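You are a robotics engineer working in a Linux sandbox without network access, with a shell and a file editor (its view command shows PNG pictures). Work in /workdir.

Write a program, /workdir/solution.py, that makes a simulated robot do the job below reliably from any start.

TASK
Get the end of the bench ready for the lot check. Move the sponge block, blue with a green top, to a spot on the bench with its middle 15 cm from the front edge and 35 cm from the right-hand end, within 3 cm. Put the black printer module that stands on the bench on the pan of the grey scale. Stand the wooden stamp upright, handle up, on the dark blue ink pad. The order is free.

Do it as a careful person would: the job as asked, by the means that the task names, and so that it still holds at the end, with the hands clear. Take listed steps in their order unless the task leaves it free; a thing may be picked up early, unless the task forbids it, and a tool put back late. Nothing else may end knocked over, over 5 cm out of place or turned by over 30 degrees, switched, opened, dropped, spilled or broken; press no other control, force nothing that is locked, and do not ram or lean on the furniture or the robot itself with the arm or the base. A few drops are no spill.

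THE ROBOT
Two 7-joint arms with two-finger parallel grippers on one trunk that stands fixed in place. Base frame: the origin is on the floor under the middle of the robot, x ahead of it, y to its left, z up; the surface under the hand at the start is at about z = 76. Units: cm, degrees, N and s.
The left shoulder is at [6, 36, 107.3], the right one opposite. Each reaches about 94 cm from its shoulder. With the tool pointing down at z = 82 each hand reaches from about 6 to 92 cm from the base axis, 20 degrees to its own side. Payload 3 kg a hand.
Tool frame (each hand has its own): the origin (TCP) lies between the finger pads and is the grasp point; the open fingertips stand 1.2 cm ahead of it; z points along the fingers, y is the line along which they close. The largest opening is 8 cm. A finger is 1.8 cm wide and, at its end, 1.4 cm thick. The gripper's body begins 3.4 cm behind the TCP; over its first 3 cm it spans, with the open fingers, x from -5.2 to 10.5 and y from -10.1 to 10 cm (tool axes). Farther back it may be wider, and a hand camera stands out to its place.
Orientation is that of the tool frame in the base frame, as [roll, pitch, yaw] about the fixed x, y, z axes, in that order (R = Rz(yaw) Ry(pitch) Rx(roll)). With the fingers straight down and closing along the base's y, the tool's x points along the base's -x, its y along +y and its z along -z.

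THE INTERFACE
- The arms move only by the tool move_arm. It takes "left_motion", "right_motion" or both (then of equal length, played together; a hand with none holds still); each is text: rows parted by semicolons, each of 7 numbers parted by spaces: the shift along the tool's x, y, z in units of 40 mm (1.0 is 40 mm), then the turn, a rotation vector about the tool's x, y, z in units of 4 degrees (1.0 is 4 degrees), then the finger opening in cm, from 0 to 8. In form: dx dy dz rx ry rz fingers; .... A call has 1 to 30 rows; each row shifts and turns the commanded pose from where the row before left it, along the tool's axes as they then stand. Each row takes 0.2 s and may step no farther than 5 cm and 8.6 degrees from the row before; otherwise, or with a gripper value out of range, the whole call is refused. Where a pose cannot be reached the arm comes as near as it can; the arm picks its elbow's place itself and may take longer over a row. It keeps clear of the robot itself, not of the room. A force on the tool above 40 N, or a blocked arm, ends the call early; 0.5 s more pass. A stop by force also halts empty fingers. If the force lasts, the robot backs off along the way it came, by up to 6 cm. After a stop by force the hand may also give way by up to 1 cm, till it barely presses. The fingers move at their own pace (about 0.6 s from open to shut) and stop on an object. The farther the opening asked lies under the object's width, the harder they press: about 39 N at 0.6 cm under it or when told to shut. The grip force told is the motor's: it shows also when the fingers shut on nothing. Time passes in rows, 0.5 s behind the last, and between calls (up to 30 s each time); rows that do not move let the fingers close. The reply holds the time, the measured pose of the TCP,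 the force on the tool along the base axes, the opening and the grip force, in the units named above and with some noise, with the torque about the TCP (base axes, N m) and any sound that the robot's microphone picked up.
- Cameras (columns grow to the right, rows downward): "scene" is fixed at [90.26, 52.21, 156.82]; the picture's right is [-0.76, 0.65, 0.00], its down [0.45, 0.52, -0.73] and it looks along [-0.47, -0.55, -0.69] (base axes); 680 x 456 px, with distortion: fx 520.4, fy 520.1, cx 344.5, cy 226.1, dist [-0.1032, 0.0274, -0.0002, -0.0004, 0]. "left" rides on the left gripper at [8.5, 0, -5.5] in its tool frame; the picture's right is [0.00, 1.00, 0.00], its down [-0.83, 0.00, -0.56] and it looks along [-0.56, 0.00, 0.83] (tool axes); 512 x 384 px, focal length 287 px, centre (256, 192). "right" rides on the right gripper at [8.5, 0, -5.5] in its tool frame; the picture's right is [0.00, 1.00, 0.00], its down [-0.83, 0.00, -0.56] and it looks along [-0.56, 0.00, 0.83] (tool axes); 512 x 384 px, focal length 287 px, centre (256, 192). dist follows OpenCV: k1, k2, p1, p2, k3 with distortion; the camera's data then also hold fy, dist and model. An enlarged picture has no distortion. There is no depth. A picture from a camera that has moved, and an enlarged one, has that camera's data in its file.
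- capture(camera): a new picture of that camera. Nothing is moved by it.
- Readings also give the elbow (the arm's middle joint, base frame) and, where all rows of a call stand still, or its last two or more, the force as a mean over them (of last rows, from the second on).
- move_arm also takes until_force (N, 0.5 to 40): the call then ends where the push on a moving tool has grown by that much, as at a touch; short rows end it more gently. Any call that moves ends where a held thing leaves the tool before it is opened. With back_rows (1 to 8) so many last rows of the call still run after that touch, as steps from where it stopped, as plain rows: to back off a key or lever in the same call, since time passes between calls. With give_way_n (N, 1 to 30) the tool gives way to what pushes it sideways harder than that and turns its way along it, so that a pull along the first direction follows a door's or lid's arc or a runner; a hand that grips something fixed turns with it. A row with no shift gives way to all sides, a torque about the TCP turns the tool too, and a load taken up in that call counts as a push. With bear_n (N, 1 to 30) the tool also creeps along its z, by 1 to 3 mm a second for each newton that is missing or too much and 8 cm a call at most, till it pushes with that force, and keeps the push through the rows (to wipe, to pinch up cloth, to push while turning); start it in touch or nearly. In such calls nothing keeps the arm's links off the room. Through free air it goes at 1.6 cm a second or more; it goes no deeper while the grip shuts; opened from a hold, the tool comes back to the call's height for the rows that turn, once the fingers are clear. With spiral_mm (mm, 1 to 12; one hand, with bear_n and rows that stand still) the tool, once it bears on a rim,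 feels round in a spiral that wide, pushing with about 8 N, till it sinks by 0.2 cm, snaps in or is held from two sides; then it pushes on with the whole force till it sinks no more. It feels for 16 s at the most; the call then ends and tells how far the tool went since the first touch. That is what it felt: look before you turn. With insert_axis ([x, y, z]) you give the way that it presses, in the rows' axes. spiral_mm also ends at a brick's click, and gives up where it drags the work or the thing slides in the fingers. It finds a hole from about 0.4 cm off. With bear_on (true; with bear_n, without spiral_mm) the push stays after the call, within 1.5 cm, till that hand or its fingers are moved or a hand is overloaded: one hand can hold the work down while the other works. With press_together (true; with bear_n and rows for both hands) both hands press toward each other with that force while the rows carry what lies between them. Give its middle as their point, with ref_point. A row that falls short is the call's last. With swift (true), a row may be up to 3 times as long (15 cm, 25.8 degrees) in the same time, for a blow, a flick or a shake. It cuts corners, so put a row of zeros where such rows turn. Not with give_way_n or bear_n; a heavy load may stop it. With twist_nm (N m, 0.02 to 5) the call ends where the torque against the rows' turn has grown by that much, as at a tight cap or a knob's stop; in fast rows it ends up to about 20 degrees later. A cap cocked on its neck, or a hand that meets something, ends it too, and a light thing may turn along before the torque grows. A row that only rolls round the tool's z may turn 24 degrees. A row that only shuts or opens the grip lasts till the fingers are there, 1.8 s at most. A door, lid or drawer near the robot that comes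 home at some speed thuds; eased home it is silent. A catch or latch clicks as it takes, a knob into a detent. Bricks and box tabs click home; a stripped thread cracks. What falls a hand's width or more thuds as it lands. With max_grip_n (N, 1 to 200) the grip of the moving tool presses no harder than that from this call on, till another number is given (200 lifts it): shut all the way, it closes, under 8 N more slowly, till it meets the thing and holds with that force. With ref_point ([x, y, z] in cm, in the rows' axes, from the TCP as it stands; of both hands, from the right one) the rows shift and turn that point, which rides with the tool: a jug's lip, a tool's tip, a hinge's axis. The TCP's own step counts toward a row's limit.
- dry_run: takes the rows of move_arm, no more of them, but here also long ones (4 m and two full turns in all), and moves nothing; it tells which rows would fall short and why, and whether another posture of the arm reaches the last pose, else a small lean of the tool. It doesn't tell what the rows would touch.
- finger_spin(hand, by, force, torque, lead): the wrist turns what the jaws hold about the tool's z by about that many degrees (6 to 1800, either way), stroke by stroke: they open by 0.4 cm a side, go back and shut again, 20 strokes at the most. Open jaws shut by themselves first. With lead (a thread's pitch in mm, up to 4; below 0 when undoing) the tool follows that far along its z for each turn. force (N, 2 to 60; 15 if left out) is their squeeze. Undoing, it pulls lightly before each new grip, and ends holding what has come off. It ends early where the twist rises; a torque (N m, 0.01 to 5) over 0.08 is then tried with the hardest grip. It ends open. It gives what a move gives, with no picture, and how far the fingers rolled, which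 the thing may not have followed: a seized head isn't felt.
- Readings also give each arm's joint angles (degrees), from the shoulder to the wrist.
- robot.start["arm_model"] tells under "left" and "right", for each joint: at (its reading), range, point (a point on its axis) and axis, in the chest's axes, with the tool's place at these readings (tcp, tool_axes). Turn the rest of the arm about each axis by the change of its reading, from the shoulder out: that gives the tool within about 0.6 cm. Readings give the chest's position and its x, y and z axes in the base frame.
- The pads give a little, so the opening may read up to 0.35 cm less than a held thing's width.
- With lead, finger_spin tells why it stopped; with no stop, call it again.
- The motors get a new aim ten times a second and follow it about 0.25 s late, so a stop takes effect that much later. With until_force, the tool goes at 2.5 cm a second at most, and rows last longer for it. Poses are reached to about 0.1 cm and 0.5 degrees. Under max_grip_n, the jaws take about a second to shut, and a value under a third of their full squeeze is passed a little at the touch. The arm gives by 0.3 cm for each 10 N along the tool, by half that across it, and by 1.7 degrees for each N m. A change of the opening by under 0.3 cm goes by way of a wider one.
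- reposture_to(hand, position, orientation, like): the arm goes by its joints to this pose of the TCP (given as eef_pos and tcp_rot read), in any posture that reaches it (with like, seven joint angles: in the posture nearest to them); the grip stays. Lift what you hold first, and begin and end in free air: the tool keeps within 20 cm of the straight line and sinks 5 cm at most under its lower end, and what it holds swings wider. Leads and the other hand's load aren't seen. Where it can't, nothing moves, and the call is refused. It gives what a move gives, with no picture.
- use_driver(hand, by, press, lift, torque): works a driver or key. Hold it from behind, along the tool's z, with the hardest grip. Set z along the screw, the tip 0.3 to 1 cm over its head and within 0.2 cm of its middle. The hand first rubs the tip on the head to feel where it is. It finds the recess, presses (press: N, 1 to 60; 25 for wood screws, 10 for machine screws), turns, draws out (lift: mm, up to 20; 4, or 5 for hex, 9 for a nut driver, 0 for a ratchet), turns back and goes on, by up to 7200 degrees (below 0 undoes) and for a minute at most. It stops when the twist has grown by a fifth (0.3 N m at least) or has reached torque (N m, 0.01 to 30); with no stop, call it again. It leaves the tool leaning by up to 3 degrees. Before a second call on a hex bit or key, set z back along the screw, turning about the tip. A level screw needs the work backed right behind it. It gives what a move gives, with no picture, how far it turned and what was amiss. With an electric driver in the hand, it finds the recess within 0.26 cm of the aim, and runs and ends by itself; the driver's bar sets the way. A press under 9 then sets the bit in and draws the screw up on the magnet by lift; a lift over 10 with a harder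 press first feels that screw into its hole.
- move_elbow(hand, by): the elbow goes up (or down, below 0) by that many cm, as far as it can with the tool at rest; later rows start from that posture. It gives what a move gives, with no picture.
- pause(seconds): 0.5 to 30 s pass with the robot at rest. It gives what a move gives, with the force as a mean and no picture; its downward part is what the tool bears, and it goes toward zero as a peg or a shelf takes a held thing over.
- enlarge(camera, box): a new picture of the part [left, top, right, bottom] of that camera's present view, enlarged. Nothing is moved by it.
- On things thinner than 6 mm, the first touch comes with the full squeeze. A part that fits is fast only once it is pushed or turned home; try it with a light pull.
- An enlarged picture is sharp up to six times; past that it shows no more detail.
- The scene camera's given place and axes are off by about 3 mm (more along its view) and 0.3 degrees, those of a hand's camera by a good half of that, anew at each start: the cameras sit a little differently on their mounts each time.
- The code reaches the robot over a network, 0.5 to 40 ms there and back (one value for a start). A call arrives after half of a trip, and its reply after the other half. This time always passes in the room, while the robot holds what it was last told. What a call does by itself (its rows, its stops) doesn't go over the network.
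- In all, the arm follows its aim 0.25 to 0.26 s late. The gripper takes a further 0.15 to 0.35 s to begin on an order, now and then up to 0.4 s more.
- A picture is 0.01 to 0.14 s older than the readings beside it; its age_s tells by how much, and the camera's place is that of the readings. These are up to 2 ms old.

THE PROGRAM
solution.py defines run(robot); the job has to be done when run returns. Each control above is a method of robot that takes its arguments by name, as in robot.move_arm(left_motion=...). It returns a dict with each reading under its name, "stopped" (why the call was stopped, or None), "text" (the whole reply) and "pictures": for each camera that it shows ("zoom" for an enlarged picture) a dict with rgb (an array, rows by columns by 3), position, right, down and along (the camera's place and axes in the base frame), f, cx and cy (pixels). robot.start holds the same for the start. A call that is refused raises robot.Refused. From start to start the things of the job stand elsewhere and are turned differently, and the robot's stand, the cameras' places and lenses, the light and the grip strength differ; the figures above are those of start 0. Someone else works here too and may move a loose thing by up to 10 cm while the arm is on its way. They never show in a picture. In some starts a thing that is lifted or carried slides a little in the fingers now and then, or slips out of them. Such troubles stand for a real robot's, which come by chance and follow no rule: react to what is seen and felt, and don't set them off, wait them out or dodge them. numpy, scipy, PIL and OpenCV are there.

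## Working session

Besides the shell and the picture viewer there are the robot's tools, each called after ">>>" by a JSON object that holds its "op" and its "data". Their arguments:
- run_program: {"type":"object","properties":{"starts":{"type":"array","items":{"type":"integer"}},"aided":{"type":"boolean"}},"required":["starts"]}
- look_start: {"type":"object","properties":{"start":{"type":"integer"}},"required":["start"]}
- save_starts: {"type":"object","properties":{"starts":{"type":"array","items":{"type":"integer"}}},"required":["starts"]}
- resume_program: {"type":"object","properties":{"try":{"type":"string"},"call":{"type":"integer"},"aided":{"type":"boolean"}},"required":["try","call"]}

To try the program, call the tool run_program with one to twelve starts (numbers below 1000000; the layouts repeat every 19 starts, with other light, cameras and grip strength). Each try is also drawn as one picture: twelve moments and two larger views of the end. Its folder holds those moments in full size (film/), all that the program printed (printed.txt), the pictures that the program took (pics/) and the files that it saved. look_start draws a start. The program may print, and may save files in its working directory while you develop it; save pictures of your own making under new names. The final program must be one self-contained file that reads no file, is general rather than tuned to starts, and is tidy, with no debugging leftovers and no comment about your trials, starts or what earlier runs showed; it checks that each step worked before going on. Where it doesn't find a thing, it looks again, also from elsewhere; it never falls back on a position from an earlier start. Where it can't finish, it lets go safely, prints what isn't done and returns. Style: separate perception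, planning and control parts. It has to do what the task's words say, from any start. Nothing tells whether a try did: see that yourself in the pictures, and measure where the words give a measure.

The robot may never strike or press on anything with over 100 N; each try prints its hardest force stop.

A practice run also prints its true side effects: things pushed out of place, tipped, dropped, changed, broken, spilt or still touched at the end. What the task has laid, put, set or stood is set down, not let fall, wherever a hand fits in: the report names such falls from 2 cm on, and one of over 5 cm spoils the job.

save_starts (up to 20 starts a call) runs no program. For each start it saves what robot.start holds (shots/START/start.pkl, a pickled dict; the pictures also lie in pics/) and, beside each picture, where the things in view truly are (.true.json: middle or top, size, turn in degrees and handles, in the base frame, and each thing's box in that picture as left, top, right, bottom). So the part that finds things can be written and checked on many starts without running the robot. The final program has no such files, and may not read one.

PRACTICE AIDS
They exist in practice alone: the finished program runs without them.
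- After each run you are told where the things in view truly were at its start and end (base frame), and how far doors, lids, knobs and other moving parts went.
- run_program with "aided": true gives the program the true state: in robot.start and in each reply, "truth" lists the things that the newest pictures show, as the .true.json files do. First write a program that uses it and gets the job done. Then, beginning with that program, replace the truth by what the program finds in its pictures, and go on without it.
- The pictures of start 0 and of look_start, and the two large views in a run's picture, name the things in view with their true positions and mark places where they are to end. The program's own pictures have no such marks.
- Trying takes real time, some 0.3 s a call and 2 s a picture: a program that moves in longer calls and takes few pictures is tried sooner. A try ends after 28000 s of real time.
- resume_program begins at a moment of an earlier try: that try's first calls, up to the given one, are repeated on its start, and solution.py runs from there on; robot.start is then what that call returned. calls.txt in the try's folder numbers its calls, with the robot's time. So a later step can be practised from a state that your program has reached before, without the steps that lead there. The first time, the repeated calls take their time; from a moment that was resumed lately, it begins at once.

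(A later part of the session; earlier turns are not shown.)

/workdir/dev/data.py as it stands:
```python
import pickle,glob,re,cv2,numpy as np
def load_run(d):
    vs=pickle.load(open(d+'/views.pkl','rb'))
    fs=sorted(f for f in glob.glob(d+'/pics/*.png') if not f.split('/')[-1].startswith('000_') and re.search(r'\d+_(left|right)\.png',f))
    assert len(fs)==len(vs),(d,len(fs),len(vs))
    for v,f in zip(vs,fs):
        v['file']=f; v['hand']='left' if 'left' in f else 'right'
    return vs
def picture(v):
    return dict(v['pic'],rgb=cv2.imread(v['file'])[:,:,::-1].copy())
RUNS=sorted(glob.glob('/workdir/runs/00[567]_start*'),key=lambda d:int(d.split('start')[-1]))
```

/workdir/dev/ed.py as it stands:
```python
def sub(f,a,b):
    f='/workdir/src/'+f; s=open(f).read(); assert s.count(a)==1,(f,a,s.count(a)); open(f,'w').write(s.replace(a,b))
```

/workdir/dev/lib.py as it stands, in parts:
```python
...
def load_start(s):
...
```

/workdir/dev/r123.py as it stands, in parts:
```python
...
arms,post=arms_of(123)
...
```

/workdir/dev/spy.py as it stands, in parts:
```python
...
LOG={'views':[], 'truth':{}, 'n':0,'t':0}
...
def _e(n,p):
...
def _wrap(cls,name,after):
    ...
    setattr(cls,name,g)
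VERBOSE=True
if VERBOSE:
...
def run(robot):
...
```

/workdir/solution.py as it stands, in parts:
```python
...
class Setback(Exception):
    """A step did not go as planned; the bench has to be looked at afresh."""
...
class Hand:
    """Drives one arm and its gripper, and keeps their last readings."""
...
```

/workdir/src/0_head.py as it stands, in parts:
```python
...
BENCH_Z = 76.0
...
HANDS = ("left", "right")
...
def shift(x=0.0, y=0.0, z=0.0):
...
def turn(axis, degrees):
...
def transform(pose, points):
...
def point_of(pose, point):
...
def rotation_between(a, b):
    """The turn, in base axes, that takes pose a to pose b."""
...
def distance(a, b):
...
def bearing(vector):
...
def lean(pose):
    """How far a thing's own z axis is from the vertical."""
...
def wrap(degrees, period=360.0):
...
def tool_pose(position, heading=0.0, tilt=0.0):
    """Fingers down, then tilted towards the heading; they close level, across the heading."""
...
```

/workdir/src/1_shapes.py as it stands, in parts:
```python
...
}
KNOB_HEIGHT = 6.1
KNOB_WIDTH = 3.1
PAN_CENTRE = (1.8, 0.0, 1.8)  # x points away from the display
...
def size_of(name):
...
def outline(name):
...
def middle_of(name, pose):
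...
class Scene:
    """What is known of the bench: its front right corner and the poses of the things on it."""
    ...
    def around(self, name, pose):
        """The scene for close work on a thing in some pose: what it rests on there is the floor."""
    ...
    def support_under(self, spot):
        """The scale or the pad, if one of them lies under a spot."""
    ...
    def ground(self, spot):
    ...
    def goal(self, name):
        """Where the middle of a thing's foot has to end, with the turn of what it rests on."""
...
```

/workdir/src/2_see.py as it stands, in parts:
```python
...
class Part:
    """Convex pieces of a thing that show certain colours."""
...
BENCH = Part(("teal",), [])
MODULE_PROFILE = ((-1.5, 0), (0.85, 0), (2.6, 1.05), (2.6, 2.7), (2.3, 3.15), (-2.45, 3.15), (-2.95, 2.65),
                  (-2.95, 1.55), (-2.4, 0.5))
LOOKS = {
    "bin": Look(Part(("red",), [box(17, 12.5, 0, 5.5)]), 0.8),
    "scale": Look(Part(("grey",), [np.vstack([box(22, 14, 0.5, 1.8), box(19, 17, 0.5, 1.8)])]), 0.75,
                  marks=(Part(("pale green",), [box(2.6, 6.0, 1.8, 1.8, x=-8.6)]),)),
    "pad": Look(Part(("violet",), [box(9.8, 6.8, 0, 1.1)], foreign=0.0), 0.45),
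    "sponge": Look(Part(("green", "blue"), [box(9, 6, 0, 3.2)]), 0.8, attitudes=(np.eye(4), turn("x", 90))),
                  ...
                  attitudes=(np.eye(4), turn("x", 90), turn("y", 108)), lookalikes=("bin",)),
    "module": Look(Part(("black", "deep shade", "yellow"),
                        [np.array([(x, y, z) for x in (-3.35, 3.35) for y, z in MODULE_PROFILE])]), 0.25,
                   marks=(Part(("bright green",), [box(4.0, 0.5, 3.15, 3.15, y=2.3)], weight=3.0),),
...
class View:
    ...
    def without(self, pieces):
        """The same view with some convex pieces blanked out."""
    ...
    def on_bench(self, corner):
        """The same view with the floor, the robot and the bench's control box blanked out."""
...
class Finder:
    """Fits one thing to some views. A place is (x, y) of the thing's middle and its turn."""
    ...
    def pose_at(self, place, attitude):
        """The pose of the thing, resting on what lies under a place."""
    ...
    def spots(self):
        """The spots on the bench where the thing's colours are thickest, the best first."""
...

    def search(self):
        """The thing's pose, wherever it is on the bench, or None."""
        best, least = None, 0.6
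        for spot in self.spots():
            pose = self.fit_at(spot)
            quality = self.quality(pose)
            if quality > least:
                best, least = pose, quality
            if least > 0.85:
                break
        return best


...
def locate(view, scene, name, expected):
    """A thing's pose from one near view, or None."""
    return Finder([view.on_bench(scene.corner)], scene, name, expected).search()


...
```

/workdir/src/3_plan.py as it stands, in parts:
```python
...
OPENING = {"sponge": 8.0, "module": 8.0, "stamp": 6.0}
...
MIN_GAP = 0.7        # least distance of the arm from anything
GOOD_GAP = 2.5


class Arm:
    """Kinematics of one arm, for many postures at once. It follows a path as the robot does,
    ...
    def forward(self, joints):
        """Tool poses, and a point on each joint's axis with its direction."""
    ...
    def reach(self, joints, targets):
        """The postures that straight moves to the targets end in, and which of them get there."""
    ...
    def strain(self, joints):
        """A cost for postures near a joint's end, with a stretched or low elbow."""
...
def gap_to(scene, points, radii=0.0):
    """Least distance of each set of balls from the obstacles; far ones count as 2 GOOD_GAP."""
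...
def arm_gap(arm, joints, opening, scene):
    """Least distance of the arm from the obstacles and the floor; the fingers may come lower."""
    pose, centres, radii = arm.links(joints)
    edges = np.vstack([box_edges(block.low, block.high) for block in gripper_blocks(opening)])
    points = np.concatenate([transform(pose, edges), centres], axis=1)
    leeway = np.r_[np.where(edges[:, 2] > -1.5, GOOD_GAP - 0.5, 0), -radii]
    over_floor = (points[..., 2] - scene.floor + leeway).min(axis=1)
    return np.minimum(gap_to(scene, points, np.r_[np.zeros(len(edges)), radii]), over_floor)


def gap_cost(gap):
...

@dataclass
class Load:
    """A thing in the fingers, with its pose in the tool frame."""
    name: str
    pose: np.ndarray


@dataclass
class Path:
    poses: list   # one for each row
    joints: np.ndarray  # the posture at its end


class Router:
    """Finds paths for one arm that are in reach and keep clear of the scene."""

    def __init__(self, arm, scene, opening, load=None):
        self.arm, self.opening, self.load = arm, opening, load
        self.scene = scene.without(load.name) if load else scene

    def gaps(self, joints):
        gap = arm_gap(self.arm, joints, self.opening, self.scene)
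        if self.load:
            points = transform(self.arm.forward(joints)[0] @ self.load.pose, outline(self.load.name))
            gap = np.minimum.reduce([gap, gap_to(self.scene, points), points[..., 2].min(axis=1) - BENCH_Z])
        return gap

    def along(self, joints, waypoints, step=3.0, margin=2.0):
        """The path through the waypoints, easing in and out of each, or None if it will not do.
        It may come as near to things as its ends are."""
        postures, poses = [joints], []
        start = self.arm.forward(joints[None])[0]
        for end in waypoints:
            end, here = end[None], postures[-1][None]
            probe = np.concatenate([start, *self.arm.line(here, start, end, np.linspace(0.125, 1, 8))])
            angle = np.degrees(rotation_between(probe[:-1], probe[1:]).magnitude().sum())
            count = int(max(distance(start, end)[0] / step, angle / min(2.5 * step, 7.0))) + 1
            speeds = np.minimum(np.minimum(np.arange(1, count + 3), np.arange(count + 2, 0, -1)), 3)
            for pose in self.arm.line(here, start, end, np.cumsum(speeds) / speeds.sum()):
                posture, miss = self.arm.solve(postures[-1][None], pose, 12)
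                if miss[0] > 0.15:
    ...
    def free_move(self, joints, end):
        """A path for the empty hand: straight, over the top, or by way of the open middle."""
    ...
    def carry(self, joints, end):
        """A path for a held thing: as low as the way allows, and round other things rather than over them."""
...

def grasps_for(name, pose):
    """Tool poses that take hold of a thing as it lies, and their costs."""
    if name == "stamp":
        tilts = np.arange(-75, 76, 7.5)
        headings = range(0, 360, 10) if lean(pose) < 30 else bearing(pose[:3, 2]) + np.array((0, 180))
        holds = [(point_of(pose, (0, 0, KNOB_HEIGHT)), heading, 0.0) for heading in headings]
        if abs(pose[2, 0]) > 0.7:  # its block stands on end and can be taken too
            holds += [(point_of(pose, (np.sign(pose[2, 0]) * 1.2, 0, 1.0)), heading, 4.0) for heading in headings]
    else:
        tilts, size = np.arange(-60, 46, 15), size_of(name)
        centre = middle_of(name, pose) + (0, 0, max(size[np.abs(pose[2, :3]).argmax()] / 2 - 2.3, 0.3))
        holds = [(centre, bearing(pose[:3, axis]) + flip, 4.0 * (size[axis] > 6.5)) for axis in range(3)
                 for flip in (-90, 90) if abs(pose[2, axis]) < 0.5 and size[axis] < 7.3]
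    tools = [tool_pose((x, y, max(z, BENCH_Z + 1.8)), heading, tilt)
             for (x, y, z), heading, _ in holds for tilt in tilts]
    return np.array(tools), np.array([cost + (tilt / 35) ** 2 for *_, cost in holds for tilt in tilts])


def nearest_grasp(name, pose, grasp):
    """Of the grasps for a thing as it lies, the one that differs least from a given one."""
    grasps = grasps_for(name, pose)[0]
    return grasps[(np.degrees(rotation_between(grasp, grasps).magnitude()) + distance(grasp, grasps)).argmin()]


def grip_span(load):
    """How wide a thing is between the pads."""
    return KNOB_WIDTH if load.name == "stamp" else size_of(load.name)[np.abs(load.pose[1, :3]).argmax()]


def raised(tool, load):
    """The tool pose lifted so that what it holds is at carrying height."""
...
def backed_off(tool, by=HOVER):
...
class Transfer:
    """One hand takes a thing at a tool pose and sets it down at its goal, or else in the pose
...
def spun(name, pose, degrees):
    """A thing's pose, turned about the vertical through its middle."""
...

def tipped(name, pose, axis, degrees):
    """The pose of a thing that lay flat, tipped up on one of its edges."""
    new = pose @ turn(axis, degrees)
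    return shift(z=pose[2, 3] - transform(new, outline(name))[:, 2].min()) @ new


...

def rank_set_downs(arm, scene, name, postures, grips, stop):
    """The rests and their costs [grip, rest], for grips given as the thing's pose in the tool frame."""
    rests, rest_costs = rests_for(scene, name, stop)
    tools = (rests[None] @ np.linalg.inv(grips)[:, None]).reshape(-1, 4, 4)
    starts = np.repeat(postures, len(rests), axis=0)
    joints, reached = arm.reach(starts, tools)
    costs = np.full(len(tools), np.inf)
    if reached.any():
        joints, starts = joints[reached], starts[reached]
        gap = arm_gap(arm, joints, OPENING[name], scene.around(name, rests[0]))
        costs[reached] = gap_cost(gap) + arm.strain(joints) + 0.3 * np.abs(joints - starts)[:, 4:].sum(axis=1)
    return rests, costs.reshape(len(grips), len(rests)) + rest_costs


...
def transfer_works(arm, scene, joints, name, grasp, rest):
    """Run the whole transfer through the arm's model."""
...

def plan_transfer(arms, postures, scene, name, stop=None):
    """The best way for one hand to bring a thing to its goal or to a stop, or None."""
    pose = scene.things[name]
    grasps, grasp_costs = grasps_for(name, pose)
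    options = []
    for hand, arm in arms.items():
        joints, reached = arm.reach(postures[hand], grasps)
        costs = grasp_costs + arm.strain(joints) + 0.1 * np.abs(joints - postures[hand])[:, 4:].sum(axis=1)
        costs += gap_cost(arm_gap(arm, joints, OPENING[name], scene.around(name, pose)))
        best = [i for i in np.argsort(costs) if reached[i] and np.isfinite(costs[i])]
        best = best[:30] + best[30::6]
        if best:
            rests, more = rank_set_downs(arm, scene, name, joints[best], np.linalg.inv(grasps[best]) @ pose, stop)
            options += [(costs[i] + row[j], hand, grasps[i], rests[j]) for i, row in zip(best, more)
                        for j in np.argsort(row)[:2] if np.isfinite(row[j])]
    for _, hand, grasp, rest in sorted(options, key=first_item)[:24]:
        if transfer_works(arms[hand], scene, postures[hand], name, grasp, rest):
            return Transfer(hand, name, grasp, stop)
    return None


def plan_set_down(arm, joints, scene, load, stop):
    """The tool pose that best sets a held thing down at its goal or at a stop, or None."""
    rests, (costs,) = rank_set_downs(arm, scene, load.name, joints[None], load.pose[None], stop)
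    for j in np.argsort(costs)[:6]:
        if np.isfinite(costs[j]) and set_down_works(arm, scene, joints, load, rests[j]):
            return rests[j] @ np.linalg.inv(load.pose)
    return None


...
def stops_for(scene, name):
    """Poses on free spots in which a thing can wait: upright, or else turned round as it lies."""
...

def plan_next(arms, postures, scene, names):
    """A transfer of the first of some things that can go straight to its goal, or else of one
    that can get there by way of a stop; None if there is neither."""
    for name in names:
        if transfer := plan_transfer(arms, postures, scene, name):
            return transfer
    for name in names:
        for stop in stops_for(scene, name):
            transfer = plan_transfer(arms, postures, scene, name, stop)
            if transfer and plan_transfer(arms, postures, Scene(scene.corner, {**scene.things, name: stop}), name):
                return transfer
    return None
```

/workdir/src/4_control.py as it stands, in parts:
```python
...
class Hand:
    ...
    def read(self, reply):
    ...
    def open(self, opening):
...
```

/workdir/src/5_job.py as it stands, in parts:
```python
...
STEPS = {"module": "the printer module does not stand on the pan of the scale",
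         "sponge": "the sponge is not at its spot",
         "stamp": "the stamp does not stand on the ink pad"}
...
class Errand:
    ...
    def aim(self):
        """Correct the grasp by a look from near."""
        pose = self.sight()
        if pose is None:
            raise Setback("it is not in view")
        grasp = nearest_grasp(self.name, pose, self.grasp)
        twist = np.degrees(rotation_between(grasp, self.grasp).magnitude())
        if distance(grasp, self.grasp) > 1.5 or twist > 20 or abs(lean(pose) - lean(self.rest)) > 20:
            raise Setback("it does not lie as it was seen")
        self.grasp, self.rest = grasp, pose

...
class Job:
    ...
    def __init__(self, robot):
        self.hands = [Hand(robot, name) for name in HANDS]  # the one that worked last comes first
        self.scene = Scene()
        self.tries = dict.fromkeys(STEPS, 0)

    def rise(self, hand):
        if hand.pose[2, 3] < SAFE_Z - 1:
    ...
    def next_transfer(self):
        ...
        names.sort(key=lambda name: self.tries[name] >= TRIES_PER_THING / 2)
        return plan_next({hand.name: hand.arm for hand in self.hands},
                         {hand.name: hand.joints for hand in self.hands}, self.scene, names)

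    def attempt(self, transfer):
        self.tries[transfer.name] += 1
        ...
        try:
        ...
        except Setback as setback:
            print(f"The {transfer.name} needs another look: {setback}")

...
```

```bash
cd /workdir; python - <<'E'
import sys,re; sys.path.insert(0,'dev')
from ed import sub
# ---- shapes
sub('2_see.py','''MODULE_PROFILE = ((-1.5, 0), (0.85, 0), (2.6, 1.05), (2.6, 2.7), (2.3, 3.15), (-2.45, 3.15), (-2.95, 2.65),
                  (-2.95, 1.55), (-2.4, 0.5))
''','')
sub('2_see.py','''Part(("black", "deep shade", "yellow"),
                        [np.array([(x, y, z) for x in (-3.35, 3.35) for y, z in MODULE_PROFILE])]), 0.25,''','''Part(("black", "deep shade", "yellow"), [MODULE_HULL]), 0.25,''')
sub('1_shapes.py','''KNOB_HEIGHT = 6.1
''','''MODULE_PROFILE = ((-1.5, 0), (0.85, 0), (2.6, 1.05), (2.6, 2.7), (2.3, 3.15), (-2.45, 3.15), (-2.95, 2.65),
                  (-2.95, 1.55), (-2.4, 0.5))
MODULE_HULL = np.array([(x, y, z) for x in (-3.35, 3.35) for y, z in MODULE_PROFILE])
KNOB_HEIGHT = 6.1
''')
# ---- perception: the expected spot is tried first
sub('2_see.py','''    def search(self):
        """The thing's pose, wherever it is on the bench, or None."""
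        best, least = None, 0.6
        for spot in self.spots():
''','''    def search(self, likely_spots=()):
        """The thing's pose, wherever it is on the bench, or None."""
        best, least = None, 0.6
        for spot in (*likely_spots, *self.spots()):
''')
sub('2_see.py','''    return Finder([view.on_bench(scene.corner)], scene, name, expected).search()
''','''    return Finder([view.on_bench(scene.corner)], scene, name, expected).search([middle_of(name, expected)[:2]])
''')
# ---- planning
s=open('src/3_plan.py').read()
a=s.index('def tipped('); b=s.index('def rank_set_downs(')
s=s[:a]+'''def tipped_module(pose, axis, degrees):
    """The pose of the module, tipped from a flat pose onto an edge or onto its rounded belly."""
    new = pose @ turn(axis, degrees)
    return shift(z=pose[2, 3] - transform(new, MODULE_HULL)[:, 2].min()) @ new


def rests_for(scene, name, stop):
    """The poses in which a thing may be set down, each with a cost. The stamp should lie along its pad.
    A module that did not lie flat may be left to settle, since the wrist cannot always lay it flat."""
    if stop is None:
        yaws = np.arange(0, 360, 15)
        poses = np.array([scene.goal(name) @ turn("z", yaw) for yaw in yaws])
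        costs = (name == "stamp") * (wrap(yaws, 180) / 45) ** 2
    else:
        turns = np.array(list(product((0, -20, 20), (0, 180))))
        poses = np.array([spun(name, stop, yaw) @ turn("z", flip) for yaw, flip in turns])
        costs = np.abs(turns[:, 0]) / 10
    if name == "module" and lean(poses[0]) < 1 and lean(scene.things[name]) > 10:
        tips = ("x", -25), ("x", 27), ("y", -15), ("y", 15)
        poses = np.array([*poses, *(tipped_module(pose, *tip) for tip in tips for pose in poses)])
        costs = np.r_[costs, np.tile(costs + LAST_RESORT, len(tips))]
    return poses, costs + gap_cost(gap_to(scene.around(name, poses[0]), transform(poses, outline(name))))


'''+s[b:]
a=s.index('def plan_transfer('); b=s.index('def plan_set_down(')
s=s[:a]+s[b:]
a=s.index('def plan_next(')
s=s[:a]+'''@dataclass
class Planner:
    """Chooses transfers for the arms as they stand, and shuns grasps like those that have failed."""
    arms: dict
    postures: dict
    failed_grasps: list

    def next_transfer(self, scene, names):
        """A transfer of the first of some things that can get to its goal, or None."""
        transfers = (self.transfer(scene, name) or self.detour(scene, name) for name in names)
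        return next(filter(None, transfers), None)

    def detour(self, scene, name):
        """A transfer to a stop from which a thing can go on to its goal, or None."""
        for stop in stops_for(scene, name):
            transfer = self.transfer(scene, name, stop)
            if transfer and self.transfer(Scene(scene.corner, {**scene.things, name: stop}), name):
                return transfer
        return None

    def transfer(self, scene, name, stop=None):
        """The best way for one hand to bring a thing to its goal or to a stop, or None."""
        options = [option for hand in self.arms for option in self.options(hand, scene, name, stop)]
        for _, hand, grasp, rest in sorted(options, key=first_item)[:24]:
            if transfer_works(self.arms[hand], scene, self.postures[hand], name, grasp, rest):
                return Transfer(hand, name, grasp, stop)
        return None

    def options(self, hand, scene, name, stop):
        """Grasps and rests that one hand can reach, as (cost, hand, grasp, rest)."""
        arm, posture, pose = self.arms[hand], self.postures[hand], scene.things[name]
        grasps, costs = grasps_for(name, pose)
        joints, reached = arm.reach(posture, grasps)
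        costs += arm.strain(joints) + 0.1 * np.abs(joints - posture)[:, 4:].sum(axis=1)
        costs += gap_cost(arm_gap(arm, joints, OPENING[name], scene.around(name, pose)))
        for failed in self.failed_grasps:
            costs += LAST_RESORT / 2 * (difference(failed, grasps) < 20)
        best = [i for i in np.argsort(costs) if reached[i] and np.isfinite(costs[i])]
        best = best[:30] + best[30::6]
        if not best:
            return []
        rests, more = rank_set_downs(arm, scene, name, joints[best], np.linalg.inv(grasps[best]) @ pose, stop)
        return [(costs[i] + row[j], hand, grasps[i], rests[j]) for i, row in zip(best, more)
                for j in np.argsort(row)[:2] if np.isfinite(row[j])]
'''
open('src/3_plan.py','w').write(s)
sub('3_plan.py','''GOOD_GAP = 2.5
''','''GOOD_GAP = 2.5
FINGER_LEEWAY = 0.5  # the fingertips come down by feel, so they may come that much nearer
LAST_RESORT = 10.0   # the cost of a choice that should be made only for want of another
''')
sub('3_plan.py','''    """Least distance of the arm from the obstacles and the floor; the fingers may come lower."""''','''    """Least distance of the arm from the obstacles and the floor; the fingertips may come nearer."""''')
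sub('3_plan.py','''    leeway = np.r_[np.where(edges[:, 2] > -1.5, GOOD_GAP - 0.5, 0), -radii]
    over_floor = (points[..., 2] - scene.floor + leeway).min(axis=1)
    return np.minimum(gap_to(scene, points, np.r_[np.zeros(len(edges)), radii]), over_floor)
''','''    is_tip = edges[:, 2] > -1.5
    over_floor = (points[..., 2] - scene.floor + np.r_[is_tip * (GOOD_GAP - 0.5), -radii]).min(axis=1)
    return np.minimum(gap_to(scene, points, np.r_[is_tip * -FINGER_LEEWAY, radii]), over_floor)
''')
sub('3_plan.py','''        holds = [(centre, bearing(pose[:3, axis]) + flip, 4.0 * (size[axis] > 6.5)) for axis in range(3)
                 for flip in (-90, 90) if abs(pose[2, axis]) < 0.5 and size[axis] < 7.3]
''','''        holds = []
        for axis, flip in product(np.flatnonzero(size < 7.3), (-90, 90)):
            heading, cost = bearing(pose[:3, axis]) + flip, 4.0 * (size[axis] > 6.5)
            if abs(pose[2, axis]) < 0.5:
                holds.append((centre, heading, cost))
            if abs(pose[2, axis]) < 0.1:  # by the top only, over a low neighbour
                holds.append((centre + (0, 0, 1.3), heading, cost + LAST_RESORT / 2))
''')
sub('3_plan.py','''    return grasps[(np.degrees(rotation_between(grasp, grasps).magnitude()) + distance(grasp, grasps)).argmin()]
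''','''    return grasps[difference(grasp, grasps).argmin()]
''')
sub('3_plan.py','''def nearest_grasp(''','''def difference(grasp, others):
    """How unlike grasps are: degrees and centimetres added up."""
    return np.degrees(rotation_between(grasp, others).magnitude()) + distance(grasp, others)


def nearest_grasp(''')
# ---- job
sub('5_job.py','''        return plan_next({hand.name: hand.arm for hand in self.hands},
                         {hand.name: hand.joints for hand in self.hands}, self.scene, names)
''','''        planner = Planner({hand.name: hand.arm for hand in self.hands},
                          {hand.name: hand.joints for hand in self.hands}, self.failed_grasps)
        return planner.next_transfer(self.scene, names)
''')
sub('5_job.py','''        self.tries = dict.fromkeys(STEPS, 0)
''','''        self.tries = dict.fromkeys(STEPS, 0)
        self.failed_grasps = []
''')
sub('5_job.py','''            print(f"The {transfer.name} needs''','''            self.failed_grasps.append(transfer.grasp)
            print(f"The {transfer.name} needs''')
E
cat > dev/shim.py <<'E'


def plan_transfer(a,p,sc,n,stop=None): return Planner(a,p,[]).transfer(sc,n,stop)
def plan_next(a,p,sc,names): return Planner(a,p,[]).next_transfer(sc,names)
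E
echo "exec(open('/workdir/dev/shim.py').read())" >> dev/lib.py; echo "exec(open('/workdir/dev/shim.py').read())" >> dev/offline.py; cd dev; (OMP_NUM_THREADS=1 python r125.py > /tmp/a.txt &  OMP_NUM_THREADS=1 python r123.py | head -24; wait; cat /tmp/a.txt)
```

```text
{'bin': ([58.8, 67.2, 78.8], -92, 0), 'scale': ([61.7, -20.1, 76.9], 0, 0), 'pad': ([48.8, 14.1, 76.6], -126, 0), 'sponge': ([59.8, 44.9, 77.6], 100, 0), 'stamp': ([70.8, 1.7, 79.9], 90, 0), 'module': ([43.6, 25.4, 77.6], 10, 0), 'brush': ([73.0, 47.3, 77.0], -10, 0), 'bottle': ([86.5, 26.4, 91.0], -110, 0)}
sight ([37.2, 12.3, 77.8], -12, 25)
fresh ([37.4, 12.1, 77.8], -11, 25)
surv {'pad': ([48.8, 14.1, 76.6], 54, 0), 'sponge': ([59.8, 44.9, 77.6], 100, 0), 'stamp': ([70.8, 1.7, 79.9], 90, 0), 'module': ([37.2, 12.3, 77.8], -12, 25)}
direct ('right', np.float64(15.0))
any ('right', np.float64(15.0), False)
fresh ([37.4, 12.1, 77.8], -13, 25)
surv {'pad': ([48.7, 14.1, 76.6], 54, 0), 'sponge': ([37.8, -0.6, 77.6], 61, 0), 'stamp': ([70.8, 1.7, 79.9], 90, 0), 'module': ([37.2, 12.3, 77.8], -12, 25)}
direct ('right', np.float64(15.0))
any ('right', np.float64(15.0), False)
fresh ([37.4, 12.1, 77.8], -11, 25)
surv {'pad': ([48.8, 14.1, 76.6], 54, 0), 'sponge': ([37.8, -0.6, 77.6], 61, 0), 'stamp': ([48.7, 13.9, 81.1], -132, 0), 'module': ([37.2, 12.3, 77.8], -12, 25)}
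direct ('left', np.float64(15.0))
any ('left', np.float64(15.0), False)
110 sight ([37.8, 12.5, 77.8], -12, 25)
113 sight ([38.0, 12.4, 77.8], -15, 25)
121 sight ([38.2, 10.1, 77.8], 2, 25)
fresh ([37.7, 9.8, 77.8], 1, 25)
surv {'pad': ([48.9, 14.2, 76.6], 54, 0), 'sponge': ([37.8, -0.6, 77.6], 61, 0), 'stamp': ([48.7, 13.9, 81.1], -132, 0), 'module': ([38.2, 10.1, 77.8], 2, 25)}
direct ('left', np.float64(30.00000000000003))
any ('left', np.float64(30.00000000000003), False)
fresh ([37.6, 9.8, 77.8], 1, 25)
surv {'pad': ([48.8, 14.1, 76.6], 54, 0), 'sponge': ([37.8, -0.6, 77.6], 61, 0), 'stamp': ([48.7, 13.9, 81.1], -132, 0), 'module': ([38.2, 10.1, 77.8], 2, 25)}
direct ('left', np.float64(30.00000000000003))
{'bin': ([54.0, 61.9, 78.8], 90, 0), 'scale': ([56.8, -25.0, 76.9], 0, 0), 'pad': ([47.6, -3.2, 76.6], 71, 0), 'sponge': ([50.8, 38.4, 77.6], -9, 0), 'stamp': ([77.3, -9.4, 79.9], 7, 0), 'module': ([48.7, 15.5, 77.6], -74, 0), 'brush': ([68.5, 42.2, 77.0], -10, 0), 'bottle': ([82.1, 21.2, 91.0], -118, 0)}
sight ([65.2, -19.9, 79.4], -165, 0)
fresh ([65.4, -19.7, 79.4], -168, 0) ([56.8, -25.1, 76.9], 0, 0)
surv ([65.2, -19.9, 79.4], -165, 0)
50 sight ([65.2, -19.8, 79.4], -166, 0)
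52 sight ([65.0, -19.8, 79.4], -167, 0)
fresh ([65.3, -19.7, 79.4], -169, 0) ([56.8, -25.1, 76.9], -1, 0)
surv ([65.0, -19.8, 79.4], -167, 0)
68 sight ([65.2, -19.8, 79.4], -166, 0)
70 sight ([65.0, -19.8, 79.4], -167, 0)
```

```bash
cd /workdir; cat > dev/tdrop.py <<'E'
import sys; sys.path.insert(0,'/workdir/dev')
from lib import *
from multiprocessing import Pool
class H: pass
def step(arms,post,sc,todo,notes):
    p=plan_next(arms,post,sc,todo)
    if not p: notes.append('NOPLAN %s'%todo); return None
    n=p.name; g=p.grasp; a=arms[p.hand]; load=Load(n,np.linalg.inv(g)@sc.things[n])
    path=Router(a,sc,OPENING[n]).free_move(post[p.hand],backed_off(g)); near=Router(a,sc.around(n,sc.things[n]),OPENING[n])
    path=near.along(path.joints,[backed_off(g,5)],1.5); path=path and near.along(path.joints,[backed_off(g,4),g],1.0); path=path and near.along(path.joints,[raised(g,load)],1.0)
    if not path: notes.append('NOPATH '+n); return None
    tool=plan_set_down(a,path.joints,sc,load,p.stop)
    if tool is None: notes.append('NOSET '+n); return None
    c=Router(a,sc,OPENING[n],load).carry(path.joints,raised(tool,load))
    return p,np.array(path.poses+c.poses)@load.pose,tool@load.pose
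def one(seed):
    rng=np.random.default_rng(seed); s=seed%19; st,sc=load_start(s); notes=[]
    sc.things['bin']=sc.corner@shift(35.5,101)@turn('z',90); sc.things.setdefault('brush',sc.corner@shift(49.9,82.3)@turn('z',-10))
    arms={h:Arm(st,h) for h in HANDS}
    post={h:a.reach(np.radians(st[f'{h}_joint angles']),tool_pose((30,a.side*56,115),a.side*30)[None])[0][0] for h,a in arms.items()}
    victim=rng.choice(['module','module','module','sponge','stamp','stamp']); todo=list(STEPS); info=None; count=0; order=''
    for _ in range(9):
        if not todo: break
        r=step(arms,post,sc,todo,notes)
        if not r: break
        p,way,rest=r; n=p.name; order+=n[:2]+('*' if p.stop is not None else '')+' '
        if n==victim and info is None:
            f=Finder([],sc,n)
            for _ in range(500):
                q=way[rng.integers(len(way))]; k={'module':rng.choice([0,0,0,1,1,2,5]),'sponge':0,'stamp':rng.choice([0,1,1,2])}[n]
                spot=middle_of(n,q)[:2]+rng.normal(0,1.2 if k==0 else 2,2); yaw=bearing(q[:3,0])+rng.normal(0,15)
                new=f.pose_at(np.r_[spot,yaw],LOOKS[n].attitudes[k]); pts=transform(new,np.vstack(LOOKS[n].body.pieces))[None]
                if gap_to(sc.without(n,'scale','pad'),transform(new,outline(n))[None])[0]>0 and (gap_to(sc.around(n,new),pts)[0]>-0.3): break
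            sc.things[n]=new; info=(n,int(k),spot.round(1).tolist(),round(yaw),sc.support_under(spot),round(gap_to(sc.around(n,new),transform(new,outline(n))[None])[0],1)); continue
        if n=='module' and 5<lean(rest)<40 and abs(rest[2,0])>.1: rest=shift(*rest[:2,3],sc.ground(rest[:3,3]))@turn('z',bearing(rest[:3,0]))
        sc.things[n]=rest
        if p.stop is None and lean(rest)<10: todo.remove(n)
    else: notes.append('LOOP')
    return seed,info,order,notes
if __name__=='__main__':
    seeds=range(int(sys.argv[1]),int(sys.argv[2])) if sys.argv[1]!='-' else map(int,sys.argv[2:])
    R=Pool(2).map(one,seeds,1)
    for r in R:
        if r[3] or len(r[2].split())>5: print(r[0]%19,*r)
    print(len(R),'cases',np.bincount([len(r[2].split()) for r in R]))
E
time OMP_NUM_THREADS=1 python dev/tdrop.py 0 190
```

```text
3 3 ('stamp', 0, [91.3, 3.3], 15, None, np.float64(5.0)) mo sp st  ["NOPLAN ['stamp']"]
7 45 ('stamp', 1, [76.9, -7.3], 118, None, np.float64(0.0)) mo sp st  ["NOPLAN ['stamp']"]
15 53 ('stamp', 1, [74.8, -7.3], 17, None, np.float64(0.1)) mo sp st  ["NOPLAN ['stamp']"]
1 96 ('stamp', 1, [69.8, -14.9], -45, None, np.float64(0.4)) mo sp st  ["NOPLAN ['stamp']"]
3 136 ('stamp', 0, [92.5, 5.9], 35, None, np.float64(5.0)) mo sp st  ["NOPLAN ['stamp']"]
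190 cases [  0   0   0   5 166  19]
real	6m25.740s
user	12m36.082s
sys	0m3.419s
```

```bash
cd /workdir; cat src/[0-9]_*.py > /tmp/x.py; python -c "import ast;ast.parse(open('/tmp/x.py').read())"; cat > dev/t10.py <<'E'
import sys; sys.path.insert(0,'/workdir/dev')
from lib import *
np.set_printoptions(linewidth=200)
name='stamp'
for s,k,spot,yaw in ((3,0,[91.3,3.3],15),(7,1,[76.9,-7.3],118),(15,1,[74.8,-7.3],17),(1,1,[69.8,-14.9],-45)):
  st,sc=load_start(s); arms={h:Arm(st,h) for h in HANDS}
  post={h:a.reach(np.radians(st[f'{h}_joint angles']),tool_pose((30,a.side*56,115),a.side*30)[None])[0][0] for h,a in arms.items()}
  print('==',s,'was',sc.things[name][:2,3],'pad',sc.things['pad'][:2,3],round(bearing(sc.things['pad'][:3,0])),'scale',sc.things['scale'][:2,3],'corner',sc.corner[:2,3],'bottle',sc.things['bottle'][:2,3])
  sc.things['module']=sc.goal('module'); sc.things['sponge']=sc.goal('sponge')
  pose=sc.things[name]=Finder([],sc,name).pose_at(np.array([*spot,yaw]),LOOKS[name].attitudes[k]); print('handle',round(bearing(pose[:3,2])),'knob',point_of(pose,(0,0,6.1)).round(1))
  grasps,_=grasps_for(name,pose)
  for h,arm in arms.items():
    j,r=arm.reach(post[h],grasps); g=arm_gap(arm,j,6.0,sc.around(name,pose))
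    if k: print(h,np.where(r,g,-9).round(1).reshape(-1,21))
    else: print(h,r.sum(),(r&(g>.7)).sum(),[(round(bearing(t[:3,1])),round(180-lean(t)),round(x,1)) for t,x in zip(grasps[r],g[r])][::6])
  P=Planner(arms,post,[]); print('options',[len(P.options(h,sc,name,None)) for h in arms],plan_next(arms,post,sc,[name]) is not None)
E
OMP_NUM_THREADS=1 python dev/t10.py
```

```text
== 3 was [90.8  4. ] pad [73.5 -3.3] -169 scale [ 67. -25.] corner [ 28. -40.] bottle [91.88029295 21.67110758]
handle 0 knob [91.3  3.3 82.1]
left 0 0 []
right 0 0 []
options [0, 0] False
== 7 was [84.  -8.2] pad [74.5 -1.7] -177 scale [ 57. -25.] corner [ 18. -40.] bottle [81.88029295 21.67110758]
handle 28 knob [78.8 -6.3 77.5]
left [[-9.  -9.  -9.  -9.  -9.  -9.  -9.  -9.  -9.  -9.  -9.  -9.  -9.  -9.   0.2 -0.9 -2.4 -3.9 -5.2 -6.4 -7.5]
 [-2.  -1.2 -0.4  0.1  0.2  0.2  0.2 -9.  -9.  -9.  -9.  -9.  -9.  -9.  -9.  -9.  -9.  -9.  -9.  -9.  -9. ]]
right [[-9.  -9.  -9.  -9.  -9.  -9.  -9.  -9.  -9.  -9.  -0.1  0.   0.1  0.2  0.2 -0.9 -2.4 -3.9 -9.  -9.  -9. ]
 [-9.  -9.  -9.   0.1  0.2  0.2  0.2  0.2  0.1  0.  -0.1 -9.  -9.  -9.  -9.  -9.  -9.  -9.  -9.  -9.  -9. ]]
options [0, 0] False
== 15 was [73.  -5.4] pad [58.1  2.8] 29 scale [ 67. -20.] corner [ 28. -35.] bottle [91.88029295 26.67110758]
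handle -73 knob [75.4 -9.4 77.5]
left [[-9.  -9.  -9.  -9.  -9.  -9.  -9.  -9.  -9.  -9.  -9.  -9.   0.2  0.1 -0.  -0.9 -2.4 -3.9 -5.2 -9.  -9. ]
 [-9.  -9.  -9.  -9.  -9.  -9.  -9.  -9.  -9.  -9.  -9.  -9.  -9.  -9.  -9.  -9.  -9.  -9.  -9.  -9.  -9. ]]
right [[-2.  -1.2 -1.2 -1.1 -0.7 -0.4 -0.1  0.6  0.5  0.5  0.4  0.3  0.2 -9.  -9.  -9.  -9.  -9.  -9.  -9.  -9. ]
 [-9.  -9.  -0.4  0.5  0.3  0.1 -0.   0.1  0.2  0.3  0.4  0.5  0.5  0.4 -0.4 -0.9 -2.4 -3.9 -5.2 -6.4 -9. ]]
options [0, 0] False
== 1 was [ 85.3 -13.1] pad [ 63.5 -10.2] 152 scale [ 67. -30.] corner [ 28. -45.] bottle [91.88029295 16.67110758]
handle -135 knob [ 68.2 -16.5  77.5]
left [[-9. -9. -9. -9. -9. -9. -9. -9. -9. -9. -9. -9. -9. -9. -9. -9. -9. -9. -9. -9. -9.]
 [-9. -9. -9. -9. -9. -9. -9. -9. -9. -9. -9. -9. -9. -9. -9. -9. -9. -9. -9. -9. -9.]]
right [[-9.  -9.  -9.  -9.  -0.5 -0.3 -0.1  0.2  0.1 -9.  -9.  -9.  -9.  -9.  -9.  -9.  -9.  -9.  -9.  -9.  -9. ]
 [-9.  -9.  -9.  -9.  -9.   0.2  0.2  0.2  0.1  0.  -0.1  0.   0.1  0.2 -0.6 -0.9 -2.4 -3.9 -5.2 -9.  -9. ]]
options [0, 0] False
```

```bash
cd /workdir; cat > dev/t11.py <<'E'
import sys; sys.path.insert(0,'/workdir/dev')
from lib import *
from multiprocessing import Pool
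name='stamp'
def one(s):
  st,sc=load_start(s); arms={h:Arm(st,h) for h in HANDS}
  post={h:a.reach(np.radians(st[f'{h}_joint angles']),tool_pose((30,a.side*56,115),a.side*30)[None])[0][0] for h,a in arms.items()}
  sc.things['module']=sc.goal('module'); sc.things['sponge']=sc.goal('sponge'); p0=sc.things[name]; out=[]
  if np.hypot(p0[0,3]-6,abs(p0[1,3])-36)<85: return s,p0[:2,3].round(1),'near'
  for d in (0,.3,.6,.9,1.2,1.5,2,2.5,3,4):
    sc.things[name]=shift(d)@p0; t=plan_next(arms,post,sc,[name])
    out.append('%s:%s'%(d,t and '%s%d%s'%(t.hand[0],round(180-lean(t.grasp)),'' if t.stop is None else '*')))
    if not t and d>1: break
  return s,p0[:2,3].round(1),' '.join(out)
if __name__=='__main__':
  for r in Pool(2).map(one,range(19),1):
    if r[2]!='near': print(*r)
  st,sc=load_start(3); a=Arm(st,'left'); print(np.degrees(a.low).round(),np.degrees(a.high).round())
  from scipy.optimize import minimize
  f=lambda q:-np.linalg.norm(a.forward(q[None])[0][0,:3,3]-a.points[1])
  r=minimize(f,np.radians(st['left_joint angles']),bounds=list(zip(a.low+.05,a.high-.05))); print(-r.fun,np.degrees(r.x).round(),a.points[:2])
E
OMP_NUM_THREADS=1 python dev/t11.py
```

```text
2 [84.   1.1] 0:l22 0.3:l23 0.6:l23 0.9:l23 1.2:l22 1.5:l22 2:l30 2.5:l30 3:l30 4:l38
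3 [90.8  4. ] 0:l45 0.3:l52 0.6:None 0.9:None 1.2:None
5 [86.1  2.1] 0:l23 0.3:l30 0.6:l30 0.9:l30 1.2:l30 1.5:l30 2:l38 2.5:l38 3:l38 4:l45
6 [87.3 -5.1] 0:r23 0.3:r30 0.6:r30 0.9:r30 1.2:r30 1.5:r30 2:r38 2.5:r38 3:r38 4:r45
12 [91.1  9.5] 0:l60 0.3:l68 0.6:l68 0.9:l75 1.2:None
14 [85.2  1.3] 0:l23 0.3:l23 0.6:l23 0.9:r30 1.2:l30 1.5:l30 2:l30 2.5:l38 3:l38 4:l45
18 [86.2  0.2] 0:l30 0.3:l30 0.6:l30 0.9:l30 1.2:l38 1.5:l38 2:l38 2.5:l45 3:l45 4:None
[-164.  -99. -164.    6. -164.  -33. -209.] [164.  99. 164. 174. 164. 179. 119.]
94.42297816504575 [  5. -17.   7.  27.  -0.  11.  11.] [[  5.98  36.   107.31]
 [  5.98  36.   107.31]]
```

```bash
cd /workdir; python - <<'E'
import sys,re; sys.path.insert(0,'dev')
from ed import sub
s=open('src/3_plan.py').read()
a=s.index('def grasps_for('); b=s.index('def difference(')
s=s[:a]+'''def stamp_holds(pose):
    """Ways to take the stamp by its knob, also with the very tips, and by its block if that stands on end."""
    headings = range(0, 360, 10) if lean(pose) < 30 else bearing(pose[:3, 2]) + np.array((0, 180))
    knob = point_of(pose, (0, 0, KNOB_HEIGHT))
    places = [(knob, 0.0, 0.0), (knob, 0.7, LAST_RESORT)]
    if abs(pose[2, 0]) > 0.7:
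        places.append((point_of(pose, (np.sign(pose[2, 0]) * 1.2, 0, 1.0)), 0.0, 4.0))
    return [Hold(point, heading, short, cost) for point, short, cost in places for heading in headings]


def box_holds(name, pose):
    """Ways to take a flat thing across a level axis, also by its top only, over a low neighbour."""
    size = size_of(name)
    centre = middle_of(name, pose) + (0, 0, max(size[np.abs(pose[2, :3]).argmax()] / 2 - 2.3, 0.3))
    holds = []
    for axis, flip in product(np.flatnonzero(size < 7.3), (-90, 90)):
        heading, cost = bearing(pose[:3, axis]) + flip, 4.0 * (size[axis] > 6.5)
        if abs(pose[2, axis]) < 0.5:
            holds.append(Hold(centre, heading, 0.0, cost))
        if abs(pose[2, axis]) < 0.1:
            holds.append(Hold(centre + (0, 0, 1.3), heading, 0.0, cost + LAST_RESORT / 2))
    return holds


def grasps_for(name, pose):
    """Tool poses that take hold of a thing as it lies, and their costs."""
    holds = stamp_holds(pose) if name == "stamp" else box_holds(name, pose)
    tilts = np.arange(-75, 76, 7.5) if name == "stamp" else np.arange(-60, 46, 15)
    tilted = np.array([turn("y", -tilt) for tilt in tilts])
    tools = np.concatenate([backed_off(tool_pose(hold.point, hold.heading) @ tilted, hold.short) for hold in holds])
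    tools[:, 2, 3] = np.maximum(tools[:, 2, 3], BENCH_Z + 1.8)
    return tools, np.concatenate([hold.cost + (tilts / 35) ** 2 for hold in holds])


'''+s[b:]
s=s.replace('''def stamp_holds(''','''@dataclass
class Hold:
    """A point of a thing to be taken, with the tool's heading, how far it stops short of the point, and a cost."""
    point: np.ndarray
    heading: float
    short: float
    cost: float


def stamp_holds(''')
a=s.index('def nearest_grasp('); b=s.index('def grip_span(')
s=s[:a]+'''def corrected_grasp(name, grasp, old, new):
    """Of the grasps for a thing in a new pose, the one most like a grasp for its old pose."""
    grasps = grasps_for(name, new)[0]
    return grasps[difference(shift(*middle_of(name, new) - middle_of(name, old)) @ grasp, grasps).argmin()]


'''+s[b:]
open('src/3_plan.py','w').write(s)
sub('5_job.py','nearest_grasp(self.name, pose, self.grasp)','corrected_grasp(self.name, self.grasp, self.rest, pose)')
E
time OMP_NUM_THREADS=1 python dev/t11.py; cat dev/t7.py | head -30
```

```text
2 [84.   1.1] 0:l22 0.3:l23 0.6:l23 0.9:l23 1.2:l22 1.5:l22 2:l30 2.5:l30 3:l30 4:l38
3 [90.8  4. ] 0:l45 0.3:l52 0.6:l52 0.9:l52 1.2:None
5 [86.1  2.1] 0:l23 0.3:l30 0.6:l30 0.9:l30 1.2:l30 1.5:l30 2:l38 2.5:l38 3:l38 4:l45
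6 [87.3 -5.1] 0:r23 0.3:r30 0.6:r30 0.9:r30 1.2:r30 1.5:r30 2:r38 2.5:r38 3:r38 4:r45
12 [91.1  9.5] 0:l60 0.3:l67 0.6:l67 0.9:l75 1.2:l67 1.5:l75 2:None
14 [85.2  1.3] 0:l23 0.3:l23 0.6:l23 0.9:r30 1.2:l30 1.5:l30 2:l30 2.5:l38 3:l38 4:l45
18 [86.2  0.2] 0:l30 0.3:l30 0.6:l30 0.9:l30 1.2:l38 1.5:l38 2:l38 2.5:l45 3:l45 4:l52
[-164.  -99. -164.    6. -164.  -33. -209.] [164.  99. 164. 174. 164. 179. 119.]
94.42297816504575 [  5. -17.   7.  27.  -0.  11.  11.] [[  5.98  36.   107.31]
 [  5.98  36.   107.31]]
import sys; sys.path.insert(0,'dev')
from lib import *
from multiprocessing import Pool
np.set_printoptions(suppress=True,linewidth=200,precision=2)
N=sys.argv[1]
def one(d):
    R=[]; sc=Scene()
    try: vs=load_run(d)
    except AssertionError: return []
    for v in vs:
        v['truth']=v['truth'] or []; truth_into(sc,v['truth']); T=truth_of([v]).get(N)
        if not T or v['width']<5.9 or not 3<np.linalg.norm(v['tool'][:3,3]-T['centre'])<15: continue
        sc.things['bin']=sc.corner@shift(35.5,101)@turn('z',90)
        f=Finder([mk(v).on_bench(sc.corner)],sc,N); p=f.search()
        R.append((d[-11:],v['n'],T.get('tilt') or 0,-1 if p is None else lean(p),-1 if p is None else f.quality(p),9 if p is None else np.linalg.norm((middle_of(N,p)-T['centre'])[:2])))
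    return R
if __name__=='__main__':
    R=sum(Pool(2).map(one,sys.argv[2:]),[])
    for r in R:
        if abs(r[2]-r[3])>8 or r[4]<.85 or r[5]>.55: print(*r)
    a=np.array([r[4:] for r in R]); print(len(R),np.percentile(a,[0,10,50,90,100],axis=0).T)
real	0m58.391s
user	1m46.735s
sys	0m2.086s
```

```bash
cd /workdir; cat > dev/sab3.py <<'E'


# ---- development only: let go at a random moment of a carry, to practise the recovery ----
_follow=Hand.follow; _S={'rng':None,'left':None}
def _drop(self,path,*a,**k):
    if _S['rng'] is None:
        r=_S['rng']=np.random.default_rng(int(self.robot.start['pictures']['scene']['f']*7717))
        _S['left']={'module':int(r.choice([1,1,2])),'stamp':int(r.random()<.6),'sponge':int(r.random()<.25)}
    r=_S['rng']
    if path is not None and self.load and _S['left'][self.load.name] and len(path.poses)>8 and np.linalg.norm((path.poses[-1]-self.pose)[:2,3])>5:
        n=self.load.name; _S['left'][n]-=1; k=r.integers(3,len(path.poses)-1)
        if n=='module' and r.random()<.5:
            mids=[point_of(p,self.load.pose[:3,3]) for p in path.poses]; sc=_S['scene']
            on=[i for i,m in enumerate(mids) if sc.support_under(m)=='scale']
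            if on and on[0]>3: k=min(on[0]+r.integers(-2,1),len(mids)-2)
        tip=r.normal(0,9,2)*(n!='sponge'); poses=[shift(*p[:3,3])@turn('xy',tip*np.clip((i-k+4)/4,0,1))@shift(*-p[:3,3])@p if i>k-4 else p for i,p in enumerate(path.poses[:k+1])]
        try: self.run(poses)
        except Setback: pass
        self.open(OPENING[n]); raise Setback('SABOTAGE at %s'%self.pose[:2,3].round())
    return _follow(self,path,*a,**k)
Hand.follow=_drop
_wrap(Job,'survey',lambda s,r:_S.update(scene=s.scene))
def _att(s,r,t):
    T=LOG['truth'].get(t.name) or {}
    print(' ',t.name[:3],t.hand[0],'tilt%.0f'%(180-lean(t.grasp)),'stop' if t.stop is not None else '','->',_e(t.name,s.scene.things.get(t.name)),np.round(T.get('centre',0),1).tolist())
_wrap(Job,'attempt',_att)
E
(cat src/[0-9]_*.py; sed 's/^VERBOSE=True/VERBOSE=False/' dev/spy.py; cat dev/sab3.py) > solution.py; python -c "import solution"
```

```text
(no output)
```

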